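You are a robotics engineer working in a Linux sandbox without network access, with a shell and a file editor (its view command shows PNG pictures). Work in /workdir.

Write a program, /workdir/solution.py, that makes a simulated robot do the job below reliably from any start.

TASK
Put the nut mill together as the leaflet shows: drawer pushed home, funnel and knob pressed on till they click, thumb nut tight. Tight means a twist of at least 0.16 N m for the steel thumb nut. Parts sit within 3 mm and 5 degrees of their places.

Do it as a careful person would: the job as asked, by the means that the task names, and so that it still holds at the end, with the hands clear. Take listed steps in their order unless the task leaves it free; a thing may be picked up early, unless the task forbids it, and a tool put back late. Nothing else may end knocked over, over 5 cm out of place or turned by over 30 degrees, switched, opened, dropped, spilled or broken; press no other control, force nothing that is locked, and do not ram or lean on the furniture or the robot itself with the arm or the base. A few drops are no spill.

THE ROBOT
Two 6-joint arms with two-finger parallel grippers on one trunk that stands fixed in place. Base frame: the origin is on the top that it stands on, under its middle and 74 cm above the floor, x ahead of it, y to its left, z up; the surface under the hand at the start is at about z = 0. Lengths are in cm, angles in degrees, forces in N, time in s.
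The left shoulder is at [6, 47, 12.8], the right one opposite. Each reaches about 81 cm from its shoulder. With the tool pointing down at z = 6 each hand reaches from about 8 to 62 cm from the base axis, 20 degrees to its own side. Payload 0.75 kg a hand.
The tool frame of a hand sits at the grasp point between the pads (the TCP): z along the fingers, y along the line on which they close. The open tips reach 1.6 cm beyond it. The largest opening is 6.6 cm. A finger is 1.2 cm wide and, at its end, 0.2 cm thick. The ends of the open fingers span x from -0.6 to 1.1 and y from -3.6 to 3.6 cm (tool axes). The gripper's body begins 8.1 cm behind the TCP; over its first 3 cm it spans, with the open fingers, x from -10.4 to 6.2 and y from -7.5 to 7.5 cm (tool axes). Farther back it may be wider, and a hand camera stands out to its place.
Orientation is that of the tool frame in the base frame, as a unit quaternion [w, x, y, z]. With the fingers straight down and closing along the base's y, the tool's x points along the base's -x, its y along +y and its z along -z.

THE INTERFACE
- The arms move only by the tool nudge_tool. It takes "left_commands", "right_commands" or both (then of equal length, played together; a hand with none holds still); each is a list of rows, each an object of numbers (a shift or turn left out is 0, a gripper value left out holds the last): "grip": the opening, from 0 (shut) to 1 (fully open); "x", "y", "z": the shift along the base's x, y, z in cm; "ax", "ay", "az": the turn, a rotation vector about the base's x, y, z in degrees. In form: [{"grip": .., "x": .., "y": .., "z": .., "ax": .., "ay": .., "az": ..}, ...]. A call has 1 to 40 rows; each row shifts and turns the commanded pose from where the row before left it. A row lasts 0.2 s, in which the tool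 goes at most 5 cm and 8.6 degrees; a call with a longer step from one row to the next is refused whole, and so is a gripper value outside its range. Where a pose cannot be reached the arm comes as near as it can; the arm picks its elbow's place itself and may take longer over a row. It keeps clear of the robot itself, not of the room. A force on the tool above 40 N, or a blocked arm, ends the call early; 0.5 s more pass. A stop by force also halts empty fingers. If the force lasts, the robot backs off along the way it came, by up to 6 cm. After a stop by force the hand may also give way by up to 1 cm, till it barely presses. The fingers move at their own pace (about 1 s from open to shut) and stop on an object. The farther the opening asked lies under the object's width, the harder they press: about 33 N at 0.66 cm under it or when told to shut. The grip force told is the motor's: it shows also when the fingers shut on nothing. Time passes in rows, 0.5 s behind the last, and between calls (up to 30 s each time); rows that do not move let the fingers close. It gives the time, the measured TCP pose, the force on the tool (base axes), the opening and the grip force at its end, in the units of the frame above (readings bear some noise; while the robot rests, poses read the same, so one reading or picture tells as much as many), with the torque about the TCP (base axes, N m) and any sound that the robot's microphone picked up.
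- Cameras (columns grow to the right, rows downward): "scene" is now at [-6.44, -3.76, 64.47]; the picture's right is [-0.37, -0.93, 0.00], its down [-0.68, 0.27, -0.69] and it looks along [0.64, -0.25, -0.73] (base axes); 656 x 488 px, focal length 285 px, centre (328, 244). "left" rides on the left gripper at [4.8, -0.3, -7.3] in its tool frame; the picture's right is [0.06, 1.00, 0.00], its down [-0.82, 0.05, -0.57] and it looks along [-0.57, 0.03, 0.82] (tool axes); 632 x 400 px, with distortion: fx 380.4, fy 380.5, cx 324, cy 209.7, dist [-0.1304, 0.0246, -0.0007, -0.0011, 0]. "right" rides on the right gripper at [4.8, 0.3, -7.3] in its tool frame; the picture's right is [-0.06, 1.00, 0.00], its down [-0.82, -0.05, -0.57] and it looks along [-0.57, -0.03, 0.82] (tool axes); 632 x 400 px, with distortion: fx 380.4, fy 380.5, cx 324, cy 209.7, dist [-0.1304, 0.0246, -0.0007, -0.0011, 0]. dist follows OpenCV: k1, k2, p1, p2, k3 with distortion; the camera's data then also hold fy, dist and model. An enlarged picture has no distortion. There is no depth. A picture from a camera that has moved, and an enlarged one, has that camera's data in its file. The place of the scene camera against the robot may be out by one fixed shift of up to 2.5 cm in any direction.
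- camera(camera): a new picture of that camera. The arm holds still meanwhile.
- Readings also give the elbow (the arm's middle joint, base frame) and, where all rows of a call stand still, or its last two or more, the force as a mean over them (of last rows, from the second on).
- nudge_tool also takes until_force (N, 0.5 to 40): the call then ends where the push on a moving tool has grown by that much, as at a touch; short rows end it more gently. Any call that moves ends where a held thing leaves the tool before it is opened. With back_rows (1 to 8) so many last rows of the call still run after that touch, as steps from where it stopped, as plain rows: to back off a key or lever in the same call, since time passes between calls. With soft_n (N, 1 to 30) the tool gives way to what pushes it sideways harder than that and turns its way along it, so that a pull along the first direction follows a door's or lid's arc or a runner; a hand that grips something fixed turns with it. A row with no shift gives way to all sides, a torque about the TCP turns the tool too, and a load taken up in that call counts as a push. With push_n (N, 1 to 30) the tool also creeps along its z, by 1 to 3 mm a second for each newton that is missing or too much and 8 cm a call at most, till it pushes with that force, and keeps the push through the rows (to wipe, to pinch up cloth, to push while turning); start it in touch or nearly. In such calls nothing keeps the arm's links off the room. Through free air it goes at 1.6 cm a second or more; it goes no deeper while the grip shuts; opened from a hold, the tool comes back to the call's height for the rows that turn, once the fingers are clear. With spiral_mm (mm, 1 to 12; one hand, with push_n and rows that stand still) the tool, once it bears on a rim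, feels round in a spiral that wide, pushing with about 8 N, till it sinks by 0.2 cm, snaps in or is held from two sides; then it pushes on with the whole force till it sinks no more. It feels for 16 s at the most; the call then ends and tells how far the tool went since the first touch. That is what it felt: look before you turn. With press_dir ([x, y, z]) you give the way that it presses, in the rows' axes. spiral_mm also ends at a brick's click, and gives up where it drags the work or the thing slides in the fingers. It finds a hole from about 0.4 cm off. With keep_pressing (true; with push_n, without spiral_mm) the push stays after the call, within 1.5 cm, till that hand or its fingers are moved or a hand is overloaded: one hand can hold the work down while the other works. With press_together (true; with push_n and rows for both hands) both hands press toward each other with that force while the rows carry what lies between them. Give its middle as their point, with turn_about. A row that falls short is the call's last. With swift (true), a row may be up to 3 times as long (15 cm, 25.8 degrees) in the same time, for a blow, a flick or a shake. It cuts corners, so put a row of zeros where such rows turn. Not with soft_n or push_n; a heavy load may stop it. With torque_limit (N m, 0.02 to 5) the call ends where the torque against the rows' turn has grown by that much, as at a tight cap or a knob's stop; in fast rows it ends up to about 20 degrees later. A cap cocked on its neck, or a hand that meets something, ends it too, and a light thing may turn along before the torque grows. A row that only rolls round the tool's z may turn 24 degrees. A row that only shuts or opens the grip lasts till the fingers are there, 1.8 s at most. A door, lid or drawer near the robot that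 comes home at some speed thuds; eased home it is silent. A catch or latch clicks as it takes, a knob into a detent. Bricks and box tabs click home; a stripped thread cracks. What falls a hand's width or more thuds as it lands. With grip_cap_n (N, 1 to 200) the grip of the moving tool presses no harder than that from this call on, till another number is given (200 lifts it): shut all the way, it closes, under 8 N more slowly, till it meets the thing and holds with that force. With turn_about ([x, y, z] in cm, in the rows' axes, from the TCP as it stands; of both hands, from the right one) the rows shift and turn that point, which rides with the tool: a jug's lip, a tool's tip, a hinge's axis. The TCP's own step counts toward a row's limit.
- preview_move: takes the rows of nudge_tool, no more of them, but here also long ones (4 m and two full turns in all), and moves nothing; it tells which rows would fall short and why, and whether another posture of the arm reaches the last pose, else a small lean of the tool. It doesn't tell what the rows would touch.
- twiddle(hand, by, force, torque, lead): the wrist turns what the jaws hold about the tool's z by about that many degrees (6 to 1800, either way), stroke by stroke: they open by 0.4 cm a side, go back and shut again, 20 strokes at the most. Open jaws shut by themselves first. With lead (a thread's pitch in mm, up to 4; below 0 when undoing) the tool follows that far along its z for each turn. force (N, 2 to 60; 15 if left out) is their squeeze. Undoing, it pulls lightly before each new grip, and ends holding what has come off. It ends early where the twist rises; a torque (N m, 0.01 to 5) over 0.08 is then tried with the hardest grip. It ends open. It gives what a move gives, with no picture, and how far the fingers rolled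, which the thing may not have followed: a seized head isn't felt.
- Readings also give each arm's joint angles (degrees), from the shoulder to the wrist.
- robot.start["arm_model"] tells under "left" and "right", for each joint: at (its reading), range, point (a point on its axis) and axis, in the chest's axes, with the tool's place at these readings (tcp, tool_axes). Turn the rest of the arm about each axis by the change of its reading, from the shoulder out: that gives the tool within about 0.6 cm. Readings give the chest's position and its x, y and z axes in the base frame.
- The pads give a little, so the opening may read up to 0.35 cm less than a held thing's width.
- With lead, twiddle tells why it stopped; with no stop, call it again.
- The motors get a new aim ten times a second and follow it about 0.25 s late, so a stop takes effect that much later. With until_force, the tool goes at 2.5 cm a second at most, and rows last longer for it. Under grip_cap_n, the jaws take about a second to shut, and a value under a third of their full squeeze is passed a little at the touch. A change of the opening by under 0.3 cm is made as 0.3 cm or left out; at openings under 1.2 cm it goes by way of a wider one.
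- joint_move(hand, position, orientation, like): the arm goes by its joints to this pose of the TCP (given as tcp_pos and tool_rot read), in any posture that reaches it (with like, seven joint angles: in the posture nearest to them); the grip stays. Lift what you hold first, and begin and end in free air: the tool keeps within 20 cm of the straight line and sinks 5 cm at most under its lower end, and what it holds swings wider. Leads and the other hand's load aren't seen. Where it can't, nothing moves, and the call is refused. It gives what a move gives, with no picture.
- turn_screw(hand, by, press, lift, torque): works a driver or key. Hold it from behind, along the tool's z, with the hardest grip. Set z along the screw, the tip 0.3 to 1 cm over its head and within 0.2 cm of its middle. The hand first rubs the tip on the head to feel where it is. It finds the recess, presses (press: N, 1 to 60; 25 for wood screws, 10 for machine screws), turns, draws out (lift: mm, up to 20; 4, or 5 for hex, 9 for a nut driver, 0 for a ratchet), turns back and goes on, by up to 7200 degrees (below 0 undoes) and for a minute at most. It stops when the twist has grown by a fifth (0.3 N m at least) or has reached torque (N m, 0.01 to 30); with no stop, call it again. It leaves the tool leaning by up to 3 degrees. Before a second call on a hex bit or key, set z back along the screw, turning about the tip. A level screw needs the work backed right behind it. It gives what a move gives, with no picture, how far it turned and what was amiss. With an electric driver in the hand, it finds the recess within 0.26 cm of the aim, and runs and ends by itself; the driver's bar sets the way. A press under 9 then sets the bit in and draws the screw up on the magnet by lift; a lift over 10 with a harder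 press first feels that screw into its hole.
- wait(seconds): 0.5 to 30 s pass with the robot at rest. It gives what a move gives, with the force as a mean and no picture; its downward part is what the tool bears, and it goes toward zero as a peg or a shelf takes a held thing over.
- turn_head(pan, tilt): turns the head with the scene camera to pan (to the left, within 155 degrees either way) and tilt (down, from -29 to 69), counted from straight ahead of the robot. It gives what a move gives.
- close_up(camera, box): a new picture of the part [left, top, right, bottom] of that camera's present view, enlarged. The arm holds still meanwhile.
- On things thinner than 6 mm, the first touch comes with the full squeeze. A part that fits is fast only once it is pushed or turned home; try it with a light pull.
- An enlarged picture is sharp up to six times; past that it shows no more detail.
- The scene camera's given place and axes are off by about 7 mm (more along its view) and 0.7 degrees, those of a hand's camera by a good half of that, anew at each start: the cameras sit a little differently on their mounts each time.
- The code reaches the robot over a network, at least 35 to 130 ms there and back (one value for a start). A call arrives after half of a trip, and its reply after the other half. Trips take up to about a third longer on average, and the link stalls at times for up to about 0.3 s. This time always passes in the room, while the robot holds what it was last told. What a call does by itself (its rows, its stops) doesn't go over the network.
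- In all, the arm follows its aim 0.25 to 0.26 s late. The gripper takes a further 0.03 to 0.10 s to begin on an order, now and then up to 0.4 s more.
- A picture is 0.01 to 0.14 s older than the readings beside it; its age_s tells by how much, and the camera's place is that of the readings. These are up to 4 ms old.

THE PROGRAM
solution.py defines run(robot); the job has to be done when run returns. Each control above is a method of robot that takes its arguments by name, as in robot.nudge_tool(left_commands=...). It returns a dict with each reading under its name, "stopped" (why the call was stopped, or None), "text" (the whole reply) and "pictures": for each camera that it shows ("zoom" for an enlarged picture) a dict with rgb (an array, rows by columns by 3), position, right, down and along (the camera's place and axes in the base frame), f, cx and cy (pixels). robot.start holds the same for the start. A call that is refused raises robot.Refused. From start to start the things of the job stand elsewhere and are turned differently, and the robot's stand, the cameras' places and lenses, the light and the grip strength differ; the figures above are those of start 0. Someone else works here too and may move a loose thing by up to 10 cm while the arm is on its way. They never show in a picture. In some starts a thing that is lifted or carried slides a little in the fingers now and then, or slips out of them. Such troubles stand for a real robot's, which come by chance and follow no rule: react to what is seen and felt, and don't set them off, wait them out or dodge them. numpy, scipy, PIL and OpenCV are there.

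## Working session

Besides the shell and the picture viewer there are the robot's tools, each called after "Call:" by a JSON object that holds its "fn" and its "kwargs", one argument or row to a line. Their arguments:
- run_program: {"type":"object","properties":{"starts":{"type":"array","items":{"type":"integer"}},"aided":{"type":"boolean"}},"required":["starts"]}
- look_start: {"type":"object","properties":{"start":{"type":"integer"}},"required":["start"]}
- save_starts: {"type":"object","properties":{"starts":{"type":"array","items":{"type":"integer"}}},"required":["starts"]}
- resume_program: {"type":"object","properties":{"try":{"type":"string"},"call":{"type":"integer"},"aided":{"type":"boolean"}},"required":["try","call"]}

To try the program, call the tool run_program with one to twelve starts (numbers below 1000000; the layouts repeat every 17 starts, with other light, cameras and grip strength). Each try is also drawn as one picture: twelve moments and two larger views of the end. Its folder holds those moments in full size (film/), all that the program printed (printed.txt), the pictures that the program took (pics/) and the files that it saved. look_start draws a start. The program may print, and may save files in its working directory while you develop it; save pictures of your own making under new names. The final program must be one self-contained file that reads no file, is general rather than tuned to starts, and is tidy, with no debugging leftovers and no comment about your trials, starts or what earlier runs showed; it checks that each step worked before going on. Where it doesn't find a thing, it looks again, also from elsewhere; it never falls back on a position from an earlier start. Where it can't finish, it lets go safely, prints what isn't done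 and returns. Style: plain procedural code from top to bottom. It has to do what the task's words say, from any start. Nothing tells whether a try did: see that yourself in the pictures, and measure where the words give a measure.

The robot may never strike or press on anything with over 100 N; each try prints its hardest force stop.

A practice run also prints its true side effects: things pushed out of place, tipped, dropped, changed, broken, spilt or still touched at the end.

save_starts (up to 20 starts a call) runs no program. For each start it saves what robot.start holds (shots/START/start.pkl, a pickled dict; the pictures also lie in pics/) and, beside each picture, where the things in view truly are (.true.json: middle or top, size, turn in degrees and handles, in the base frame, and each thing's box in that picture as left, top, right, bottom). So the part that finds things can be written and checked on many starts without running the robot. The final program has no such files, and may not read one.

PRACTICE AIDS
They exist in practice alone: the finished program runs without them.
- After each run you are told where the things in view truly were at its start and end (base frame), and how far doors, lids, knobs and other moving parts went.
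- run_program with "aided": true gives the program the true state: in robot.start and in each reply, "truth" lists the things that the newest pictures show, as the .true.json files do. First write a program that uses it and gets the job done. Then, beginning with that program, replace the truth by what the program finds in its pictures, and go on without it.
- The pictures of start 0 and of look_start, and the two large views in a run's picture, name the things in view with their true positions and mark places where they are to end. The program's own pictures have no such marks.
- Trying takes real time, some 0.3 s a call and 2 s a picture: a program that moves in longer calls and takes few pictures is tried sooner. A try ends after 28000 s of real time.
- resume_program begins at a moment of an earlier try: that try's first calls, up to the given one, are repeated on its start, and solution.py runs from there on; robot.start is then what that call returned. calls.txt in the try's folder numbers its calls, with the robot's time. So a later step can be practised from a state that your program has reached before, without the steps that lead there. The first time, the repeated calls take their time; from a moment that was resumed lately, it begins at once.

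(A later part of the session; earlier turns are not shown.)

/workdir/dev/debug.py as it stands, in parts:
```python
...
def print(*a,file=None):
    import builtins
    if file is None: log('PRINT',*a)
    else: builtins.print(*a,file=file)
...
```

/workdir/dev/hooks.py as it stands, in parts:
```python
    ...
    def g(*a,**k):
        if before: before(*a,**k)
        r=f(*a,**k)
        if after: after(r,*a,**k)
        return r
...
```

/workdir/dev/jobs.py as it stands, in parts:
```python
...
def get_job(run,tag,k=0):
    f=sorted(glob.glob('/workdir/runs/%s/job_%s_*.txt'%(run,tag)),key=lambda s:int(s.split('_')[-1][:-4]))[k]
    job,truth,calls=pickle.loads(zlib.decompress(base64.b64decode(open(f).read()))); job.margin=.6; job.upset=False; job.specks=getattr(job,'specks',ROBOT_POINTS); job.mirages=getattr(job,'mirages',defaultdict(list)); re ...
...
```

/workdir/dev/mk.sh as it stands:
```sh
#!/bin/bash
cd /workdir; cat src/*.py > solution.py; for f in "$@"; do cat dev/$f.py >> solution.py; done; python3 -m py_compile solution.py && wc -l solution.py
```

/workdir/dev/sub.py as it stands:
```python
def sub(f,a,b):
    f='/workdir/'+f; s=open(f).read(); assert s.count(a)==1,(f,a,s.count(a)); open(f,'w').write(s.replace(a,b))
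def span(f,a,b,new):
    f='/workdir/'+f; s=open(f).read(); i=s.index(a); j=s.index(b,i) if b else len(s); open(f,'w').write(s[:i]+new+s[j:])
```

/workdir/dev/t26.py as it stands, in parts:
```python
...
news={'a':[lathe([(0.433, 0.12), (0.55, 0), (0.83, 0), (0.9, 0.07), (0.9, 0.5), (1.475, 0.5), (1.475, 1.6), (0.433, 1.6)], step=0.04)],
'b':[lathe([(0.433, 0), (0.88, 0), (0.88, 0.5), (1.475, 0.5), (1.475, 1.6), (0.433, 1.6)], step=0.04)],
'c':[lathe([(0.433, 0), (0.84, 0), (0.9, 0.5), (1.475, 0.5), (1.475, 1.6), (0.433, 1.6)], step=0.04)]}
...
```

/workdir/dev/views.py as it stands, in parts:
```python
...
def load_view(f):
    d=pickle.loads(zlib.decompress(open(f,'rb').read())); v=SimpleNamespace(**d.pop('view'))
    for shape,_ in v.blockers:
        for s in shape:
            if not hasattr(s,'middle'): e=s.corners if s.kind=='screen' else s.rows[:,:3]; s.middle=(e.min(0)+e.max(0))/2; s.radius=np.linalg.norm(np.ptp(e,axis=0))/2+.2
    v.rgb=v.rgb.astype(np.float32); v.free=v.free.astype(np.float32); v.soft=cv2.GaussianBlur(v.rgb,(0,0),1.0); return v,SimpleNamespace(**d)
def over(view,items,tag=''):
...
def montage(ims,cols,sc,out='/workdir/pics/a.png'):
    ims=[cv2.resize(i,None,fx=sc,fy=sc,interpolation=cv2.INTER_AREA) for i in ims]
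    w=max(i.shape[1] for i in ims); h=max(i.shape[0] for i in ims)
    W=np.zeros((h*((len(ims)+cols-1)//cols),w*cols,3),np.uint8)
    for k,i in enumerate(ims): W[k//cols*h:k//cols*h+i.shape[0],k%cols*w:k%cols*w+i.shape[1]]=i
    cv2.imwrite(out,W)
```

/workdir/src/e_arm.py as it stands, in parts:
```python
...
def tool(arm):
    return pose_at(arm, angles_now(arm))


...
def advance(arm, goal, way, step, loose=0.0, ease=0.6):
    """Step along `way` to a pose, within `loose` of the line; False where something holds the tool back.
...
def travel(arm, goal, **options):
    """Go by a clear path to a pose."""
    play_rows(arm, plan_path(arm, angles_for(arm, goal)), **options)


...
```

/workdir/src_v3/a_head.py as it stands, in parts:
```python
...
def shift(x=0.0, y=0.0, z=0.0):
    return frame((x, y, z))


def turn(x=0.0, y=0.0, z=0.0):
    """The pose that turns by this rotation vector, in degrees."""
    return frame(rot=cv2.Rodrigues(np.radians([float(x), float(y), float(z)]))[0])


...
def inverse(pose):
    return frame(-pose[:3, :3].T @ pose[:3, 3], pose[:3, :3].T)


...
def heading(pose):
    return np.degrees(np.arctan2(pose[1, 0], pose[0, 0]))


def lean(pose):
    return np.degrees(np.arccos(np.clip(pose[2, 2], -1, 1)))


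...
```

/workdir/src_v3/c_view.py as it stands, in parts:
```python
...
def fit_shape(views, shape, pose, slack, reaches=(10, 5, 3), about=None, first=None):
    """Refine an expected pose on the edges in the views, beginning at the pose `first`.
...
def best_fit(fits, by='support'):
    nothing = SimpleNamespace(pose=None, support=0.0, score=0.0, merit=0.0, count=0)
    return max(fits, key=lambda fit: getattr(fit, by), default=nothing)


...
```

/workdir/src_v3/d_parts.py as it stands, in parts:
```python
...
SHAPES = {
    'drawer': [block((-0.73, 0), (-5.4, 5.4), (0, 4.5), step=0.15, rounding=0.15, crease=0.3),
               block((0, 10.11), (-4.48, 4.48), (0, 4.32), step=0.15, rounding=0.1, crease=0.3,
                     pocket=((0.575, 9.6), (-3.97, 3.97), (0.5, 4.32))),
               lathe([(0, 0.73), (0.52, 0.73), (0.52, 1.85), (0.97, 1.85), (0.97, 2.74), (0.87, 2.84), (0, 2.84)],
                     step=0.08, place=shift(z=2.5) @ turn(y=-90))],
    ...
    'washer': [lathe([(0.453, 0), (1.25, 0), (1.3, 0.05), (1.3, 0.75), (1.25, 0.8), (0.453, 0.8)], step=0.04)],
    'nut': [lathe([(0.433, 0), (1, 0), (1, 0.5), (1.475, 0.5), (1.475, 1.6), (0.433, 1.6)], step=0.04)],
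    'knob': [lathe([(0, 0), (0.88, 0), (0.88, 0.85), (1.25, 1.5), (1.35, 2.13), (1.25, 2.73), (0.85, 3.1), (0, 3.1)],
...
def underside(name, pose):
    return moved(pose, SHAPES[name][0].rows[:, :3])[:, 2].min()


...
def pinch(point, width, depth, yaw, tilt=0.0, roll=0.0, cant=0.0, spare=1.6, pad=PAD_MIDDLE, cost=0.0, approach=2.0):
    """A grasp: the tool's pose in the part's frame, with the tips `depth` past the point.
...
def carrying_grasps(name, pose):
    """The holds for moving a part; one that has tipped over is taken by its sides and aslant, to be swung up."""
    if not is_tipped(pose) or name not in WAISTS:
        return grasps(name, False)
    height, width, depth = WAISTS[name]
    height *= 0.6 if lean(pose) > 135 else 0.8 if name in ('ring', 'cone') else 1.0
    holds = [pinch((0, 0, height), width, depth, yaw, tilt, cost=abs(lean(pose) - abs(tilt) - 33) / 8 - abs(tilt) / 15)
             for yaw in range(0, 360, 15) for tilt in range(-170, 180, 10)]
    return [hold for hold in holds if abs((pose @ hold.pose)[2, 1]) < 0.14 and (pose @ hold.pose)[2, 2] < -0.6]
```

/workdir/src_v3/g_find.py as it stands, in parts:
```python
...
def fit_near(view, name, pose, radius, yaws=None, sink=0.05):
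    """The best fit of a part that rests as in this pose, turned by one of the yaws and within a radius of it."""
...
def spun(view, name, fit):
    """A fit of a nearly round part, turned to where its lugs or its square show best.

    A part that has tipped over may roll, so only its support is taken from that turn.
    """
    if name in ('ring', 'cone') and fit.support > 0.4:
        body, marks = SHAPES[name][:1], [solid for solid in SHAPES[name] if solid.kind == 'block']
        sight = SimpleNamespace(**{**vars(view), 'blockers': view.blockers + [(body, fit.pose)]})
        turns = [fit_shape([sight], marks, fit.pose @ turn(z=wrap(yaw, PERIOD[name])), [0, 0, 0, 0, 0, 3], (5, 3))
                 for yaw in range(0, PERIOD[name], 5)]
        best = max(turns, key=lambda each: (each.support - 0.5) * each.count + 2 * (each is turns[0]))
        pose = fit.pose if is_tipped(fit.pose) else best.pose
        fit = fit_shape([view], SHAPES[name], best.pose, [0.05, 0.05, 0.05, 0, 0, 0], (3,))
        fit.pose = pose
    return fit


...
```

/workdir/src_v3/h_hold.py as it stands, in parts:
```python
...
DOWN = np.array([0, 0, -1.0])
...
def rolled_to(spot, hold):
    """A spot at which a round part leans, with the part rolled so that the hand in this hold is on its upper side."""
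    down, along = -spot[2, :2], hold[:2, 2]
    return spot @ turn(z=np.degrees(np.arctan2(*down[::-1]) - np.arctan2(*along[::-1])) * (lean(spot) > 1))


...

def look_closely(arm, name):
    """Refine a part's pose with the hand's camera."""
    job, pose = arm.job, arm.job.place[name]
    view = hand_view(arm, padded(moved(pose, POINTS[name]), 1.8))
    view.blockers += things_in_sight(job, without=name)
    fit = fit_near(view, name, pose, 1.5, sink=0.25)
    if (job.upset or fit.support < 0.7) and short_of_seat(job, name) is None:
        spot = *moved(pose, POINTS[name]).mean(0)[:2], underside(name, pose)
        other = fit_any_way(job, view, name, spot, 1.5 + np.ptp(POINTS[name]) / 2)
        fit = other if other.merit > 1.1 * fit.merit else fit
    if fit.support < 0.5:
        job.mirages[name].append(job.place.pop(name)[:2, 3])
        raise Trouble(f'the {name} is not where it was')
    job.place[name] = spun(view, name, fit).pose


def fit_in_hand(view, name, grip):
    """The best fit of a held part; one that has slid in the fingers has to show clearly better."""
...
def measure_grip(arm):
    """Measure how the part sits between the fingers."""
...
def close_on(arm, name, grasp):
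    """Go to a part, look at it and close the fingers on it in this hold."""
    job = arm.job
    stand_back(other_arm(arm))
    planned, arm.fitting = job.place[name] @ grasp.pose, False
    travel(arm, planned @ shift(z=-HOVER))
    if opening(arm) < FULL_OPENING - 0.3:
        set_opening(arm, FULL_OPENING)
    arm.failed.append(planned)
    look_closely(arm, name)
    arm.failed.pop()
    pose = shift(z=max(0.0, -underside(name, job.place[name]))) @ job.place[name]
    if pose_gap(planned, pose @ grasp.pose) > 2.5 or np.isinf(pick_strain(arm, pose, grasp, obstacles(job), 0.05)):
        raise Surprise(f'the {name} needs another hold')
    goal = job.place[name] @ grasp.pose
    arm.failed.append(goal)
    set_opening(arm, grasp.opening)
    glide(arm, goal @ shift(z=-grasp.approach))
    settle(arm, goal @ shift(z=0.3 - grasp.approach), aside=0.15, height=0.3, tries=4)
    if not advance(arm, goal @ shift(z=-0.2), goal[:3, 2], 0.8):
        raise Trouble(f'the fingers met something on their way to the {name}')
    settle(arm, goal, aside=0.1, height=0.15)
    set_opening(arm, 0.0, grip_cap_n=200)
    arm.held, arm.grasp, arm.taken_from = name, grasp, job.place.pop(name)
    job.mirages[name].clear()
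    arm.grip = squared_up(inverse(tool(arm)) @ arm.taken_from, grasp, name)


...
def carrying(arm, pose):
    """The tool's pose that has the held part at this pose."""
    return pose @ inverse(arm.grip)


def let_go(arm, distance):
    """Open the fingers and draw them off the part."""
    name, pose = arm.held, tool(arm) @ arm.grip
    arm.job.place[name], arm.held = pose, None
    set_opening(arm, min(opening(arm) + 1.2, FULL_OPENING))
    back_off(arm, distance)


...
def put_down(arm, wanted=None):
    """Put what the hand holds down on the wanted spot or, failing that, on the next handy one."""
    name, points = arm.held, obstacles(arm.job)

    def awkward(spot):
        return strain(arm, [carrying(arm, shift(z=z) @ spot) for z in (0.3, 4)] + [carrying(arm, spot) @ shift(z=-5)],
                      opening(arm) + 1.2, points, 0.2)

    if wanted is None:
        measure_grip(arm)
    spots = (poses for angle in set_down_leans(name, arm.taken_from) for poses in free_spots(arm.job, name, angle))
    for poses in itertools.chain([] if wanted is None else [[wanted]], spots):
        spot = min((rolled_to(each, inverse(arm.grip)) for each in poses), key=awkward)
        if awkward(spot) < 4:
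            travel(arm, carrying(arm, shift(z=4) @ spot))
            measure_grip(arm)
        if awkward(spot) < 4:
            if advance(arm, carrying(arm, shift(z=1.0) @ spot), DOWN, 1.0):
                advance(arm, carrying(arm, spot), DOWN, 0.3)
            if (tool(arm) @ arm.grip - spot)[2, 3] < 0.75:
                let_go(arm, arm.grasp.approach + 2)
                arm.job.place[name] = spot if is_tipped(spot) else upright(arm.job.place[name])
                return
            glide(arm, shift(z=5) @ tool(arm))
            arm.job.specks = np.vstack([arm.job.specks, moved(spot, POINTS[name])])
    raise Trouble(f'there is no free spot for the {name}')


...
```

```bash
cd /workdir && python3 - <<'EOF'
exec(open('dev/sub.py').read())
sub('src/d_parts.py','(0.433, 0), (1, 0), (1, 0.5), (1.475','(0.433, 0), (0.88, 0), (0.88, 0.5), (1.475')
sub('src/d_parts.py','''    holds = [pinch((0, 0, height), width, depth, yaw, tilt, cost=abs(lean(pose) - abs(tilt) - 33) / 8 - abs(tilt) / 15)
             for yaw in range(0, 360, 15) for tilt in range(-170, 180, 10)]
''','''    best = lean(pose) - (45 if lean(pose) > 135 else 33)
    holds = [pinch((0, 0, height), width, depth, yaw, tilt, cost=abs(abs(tilt) - best) / 8 - abs(tilt) / 15)
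             for yaw in range(0, 360, 15) for tilt in range(-175, 180, 10)]
''')
span('src/h_hold.py','''        spot = min((rolled_to(each, inverse(arm.grip)) for each in poses), key=awkward)''','''                let_go(arm, arm.grasp.approach + 2)''','''        spot = goal = min((rolled_to(each, inverse(arm.grip)) for each in poses), key=awkward)
        if awkward(spot) < 4:
            travel(arm, carrying(arm, shift(z=4) @ spot))
            measure_grip(arm)
            hanging = tool(arm) @ arm.grip
            if lean(spot) > 1 and lean(inverse(spot) @ hanging) < 7:
                goal = shift(z=-underside(name, hanging)) @ hanging
        if awkward(goal) < 4:
            if advance(arm, carrying(arm, shift(z=1.0) @ goal), DOWN, 1.0):
                advance(arm, carrying(arm, goal), DOWN, 0.3)
            if (tool(arm) @ arm.grip - goal)[2, 3] < 0.75:
''')
EOF
grep -E "crank" runs/039_start46/log.txt | cut -c1-200 | head -30;  grep -vE "^\[[0-9]+\]  " runs/039_start40/log.txt | awk -F'[][]' '$2>=240 && $2<300' | cut -c1-200; awk -F'[][]' '$2>=598 && $2<610' runs/039_start32/log.txt | cut -c1-420
```

```text
[48] spot scene 39 cpu 9 ['drawer 0.81@40(20,6)', 'bush 0.52@40(21,9)', 'ring 0.88@42(43,-3)', 'funnel 0.81@43(41,-36)', 'crank 0.65@43(51,-46)', 'crank 0.75@43(51,-46)', 'nut 0.97@45(13,-35)', 'cone 
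[48] OFF crank -0.03 -0.03 0.00 0.00 0.00 -89.35
[475] ===== crank t 759.4 636
[475] take right crank cost 0.0 [ 1. 28. 92. -1. 59. 86.]
[478] fit_near crank 0.77 305 0.09 -0.18 0.14 -0.15 o 60
[485] PRINT Trying again: the fingers met something on their way to the crank.
[491] SEAT crank None sup 0.33 28.42 14.32 -14.80 -0.00 -0.00 -175.51 true ('28.47 14.24 -14.94 -86.00', 0) o 63
[499] spot scene 497 cpu 1 ['crank 0.78@499(51,-46)'] missing [] o 64
[499] ===== crank t 790.0 663
[499] take right crank cost 0.0 [ 1. 28. 91. -1. 60. -4.]
[502] fit_near crank 0.94 310 -0.01 -0.21 0.19 -0.10 o 66
[512] grip crank w 2.94 0.76 326 -0.03 0.02 0.08 0.10 -0.52 -0.07 o 67
[514] grip crank w 2.94 0.78 325 -0.01 -0.00 0.01 0.11 -1.76 0.39 o 68
[533] peck crank False 1.28
[542] peck crank False 1.27
[546] grip crank w 2.94 0.75 327 -0.00 -0.00 -0.00 0.06 -0.08 0.12 o 70
[562] peck crank True 0.06
[566] SEAT crank -0.0 sup 0.74 0.03 -0.02 -0.00 -0.41 4.56 5.91 true ('0.05 -0.09 -0.64 6.00', 4) o 73
[1185] crank right 0.92 321 -0.07 0.02 -0.02 -0.60 4.46 3.79 o 172
[1199] crank scene 0.74 250 -0.01 0.06 -0.00 -0.66 4.33 5.22 o 174
[1214] crank scene 0.76 244 0.01 0.06 0.00 -0.67 4.28 6.48 o 177
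[1229] crank scene 0.82 246 0.01 0.04 -0.01 -0.38 4.12 0.21 o 181
[248] peck ring True -0.00
[252] mill scene True 0.93 695 0.05 -0.01 0.05 o 26
[252] SEAT ring -0.04 sup 0.73 -0.03 0.00 -0.04 0.52 -0.41 1.12 true ('-0.03 -0.01 0.03 -180.00', 0) o 27
[252] ===== cone t 417.9 355
[252] take right cone cost 1.0 [ 65.  51.  41.   4.  75. 159.]
[254] fit_near cone 0.68 320 -0.04 -0.09 -0.09 4.21 o 28
[254] PRINT Trying again: the cone needs another hold.
[254] ===== cone t 428.6 362
[254] take right cone cost 1.0 [  69.   51.   42.   -8.   74. -154.]
[257] fit_near cone 0.67 346 -0.01 -0.01 0.02 -0.36 o 29
[257] PRINT Trying again: the cone needs another hold.
[257] ===== cone t 441.9 369
[257] take right cone cost 1.0 [ 66.  51.  42.   4.  74. 161.]
[260] fit_near cone 0.69 321 -0.01 0.02 -0.00 5.70 o 30
[260] PRINT Trying again: the cone needs another hold.
[260] ===== cone t 455.2 377
[260] take right cone cost 1.0 [  69.   51.   42.   -7.   74. -155.]
[263] fit_near cone 0.66 344 0.01 0.01 0.02 0.09 o 31
[275] grip cone w 2.08 0.65 402 -0.07 -0.01 -0.04 0.44 -0.18 -0.18 o 32
[278] grip cone w 2.08 0.71 399 0.03 0.01 -0.07 -0.52 -0.05 1.34 o 33
[279] mill right True 0.76 259 0.12 0.05 -0.07 o 34
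[598]  roll True -23 0.31 -0.02 0.08 18.90 F 4.50 4.10 3.90 2.83
[599]  roll True -21 0.34 -0.01 0.08 18.90 F 3.10 3.00 2.30 2.83
[600]  roll True -19 0.33 -0.01 0.08 18.90 F 2.90 2.60 2.10 2.83
[601]  roll True -18 0.32 -0.01 0.07 18.90 F 3.10 2.90 1.60 2.83
[602]  roll True -17 0.48 -0.01 0.07 18.89 F 4.90 4.50 3.10 2.83
[603]  roll True -16 0.53 -0.01 0.07 18.89 F 5.30 3.50 3.70 2.86
[604] nudge_tool TEXT None ["right hand out of reach, approached as far as the arm can: row 1 (row 1: the arm can't take that pose from this posture; short by 0.0 cm and 4.0 degrees)"]
[607] mill scene True 0.96 814 -0.01 -0.01 -0.07 o 70
[607] SEAT nut 0.07 sup 0.95 -0.00 -0.01 0.07 0.80 -1.07 -100.00 true ('0.00 0.00 0.00 172.00', 0) o 71
[607] ===== knob t 1025.0 947
[607] relay knob right 12.00 -6.00 0 margin 0.6
[607] take right knob cost 1.0 [ 74.  -4. 138.   0.  61.  -2.]
```

```bash
cd /workdir && cat > dev/t27.py <<'EOF'
exec(open('/workdir/dev/jobs.py').read())
ims=[]
v,d=load_view('/workdir/runs/039_start46/v0043.pkz')
job=get_job('039_start46','crank',0)
ims.append(over(v,[(SHAPES['crank'],job.place['crank'])]))
ims.append(cv2.imread('/workdir/runs/039_start46/o060.jpg'))
ims.append(cv2.imread('/workdir/runs/039_start46/o064.jpg'))
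ims.append(cv2.imread('/workdir/runs/039_start46/o066.jpg'))
montage(ims,2,1)
EOF
python3 dev/t27.py
```

```text
(no output)
```

View /workdir/pics/a.png

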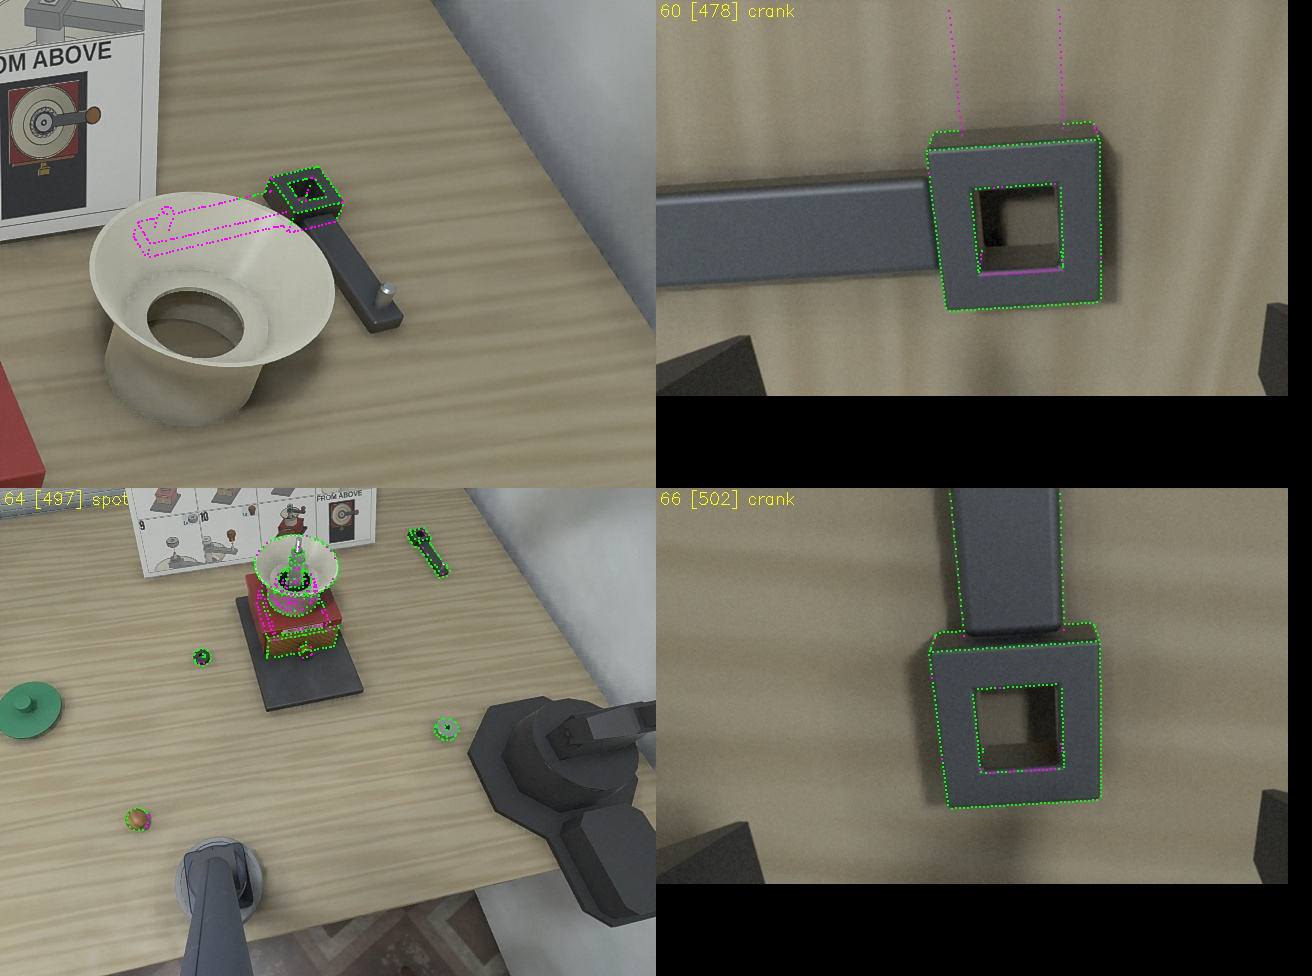

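```bash
cd /workdir && python3 - <<'EOF'
exec(open('dev/sub.py').read())
sub('src/g_find.py','''    """A fit of a nearly round part, turned to where its lugs or its square show best.

    A part that has tipped over may roll, so only its support is taken from that turn.
    """
''','''    """A fit turned to where the ring's lugs, the cone's square or the crank's arm show best.

    A part that has tipped over may roll, so only its support is taken from that turn.
    """
    if name == 'crank' and fit.support > 0.4:
        other = best_fit((fit_shape([view], SHAPES[name], fit.pose @ turn(z=yaw), [0.1, 0.1, 0.05, 0, 0, 3], (8, 5, 3))
                          for yaw in (90, 180, 270)), by='merit')
        fit = other if other.merit > 1.15 * fit.merit + 3 else fit
''')
sub('src/h_hold.py','''    look_closely(arm, name)
    arm.failed.pop()
''','''    look_closely(arm, name)
''')
sub('src/h_hold.py','''    goal = job.place[name] @ grasp.pose
    arm.failed.append(goal)
''','''    goal = arm.failed[-1] = job.place[name] @ grasp.pose
''')
EOF
cat > dev/t27.py <<'EOF'
exec(open('/workdir/dev/jobs.py').read())
job=get_job('039_start46','crank',0)
v,d=load_view('/workdir/runs/039_start46/v0043.pkz'); v.blockers=v.blockers+[(SHAPES['funnel'],get_job('039_start46','drawer',0).place['funnel'])]
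f=fit_near(v,'crank',job.place['crank'],1.0); g=spun(v,'crank',f); print(f.merit,g.merit,heading(f.pose),heading(g.pose))
for fn in sorted(glob.glob('/workdir/runs/03[39]_*/v*.pkz')):
    import zlib
    raw=pickle.loads(zlib.decompress(open(fn,'rb').read()))
    if raw['name']!='crank' or raw['kind'] not in('grip','near'): continue
    v,d=load_view(fn)
    f=fit_in_hand(v,'crank',d.grip) if d.kind=='grip' else fit_near(v,'crank',d.pose,1.5,sink=.25)
    other = best_fit((fit_shape([v], SHAPES['crank'], f.pose @ turn(z=yaw), [0.1, 0.1, 0.05, 0, 0, 3], (8, 5, 3)) for yaw in (90, 180, 270)), by='merit')
    if other.merit>.8*f.merit: print(fn[-22:],d.kind,round(f.merit),round(other.merit))
EOF
export OMP_NUM_THREADS=1 OPENBLAS_NUM_THREADS=1; time python3 dev/t27.py
```

```text
47.2807274214643 80.47501071457401 95.74543909088516 -175.3625242236003
/033_start25/v0184.pkz near 100 99
/033_start25/v0430.pkz near 121 122
/033_start25/v0438.pkz grip 116 101
/033_start25/v0440.pkz grip 108 99
/033_start27/v0382.pkz near 104 103
/033_start27/v0390.pkz grip 109 96
/033_start27/v0392.pkz grip 108 92
/033_start29/v0556.pkz near 68 56
/033_start29/v0564.pkz grip 88 83
/033_start29/v0566.pkz grip 107 94
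/033_start32/v0416.pkz near 104 98
/033_start32/v0427.pkz grip 105 87
/033_start34/v0527.pkz near 101 98
/033_start34/v0536.pkz grip 107 94
/033_start34/v0538.pkz grip 106 93
/033_start35/v0420.pkz near 117 108
/033_start36/v0436.pkz near 128 121
/033_start37/v0496.pkz near 123 118
/039_start24/v0384.pkz near 129 116
/039_start24/v0393.pkz grip 110 100
/039_start24/v0395.pkz grip 116 102
/039_start32/v0445.pkz near 109 103
/039_start39/v0496.pkz near 106 93
/039_start39/v0511.pkz grip 99 84
/039_start39/v0513.pkz grip 115 96
/039_start40/v0364.pkz near 116 106
/039_start40/v0377.pkz grip 115 99
/039_start41/v0383.pkz near 120 109
/039_start44/v0468.pkz near 115 116
/039_start46/v0478.pkz near 70 135
/039_start46/v0502.pkz near 104 94
/039_start46/v0514.pkz grip 108 92
/039_start47/v0437.pkz near 114 95
/039_start47/v0449.pkz grip 113 96
real	0m50.413s
user	0m48.201s
sys	0m0.925s
```

```bash
cd /workdir && dev/mk.sh debug hooks
```

```text
2383 solution.py
```

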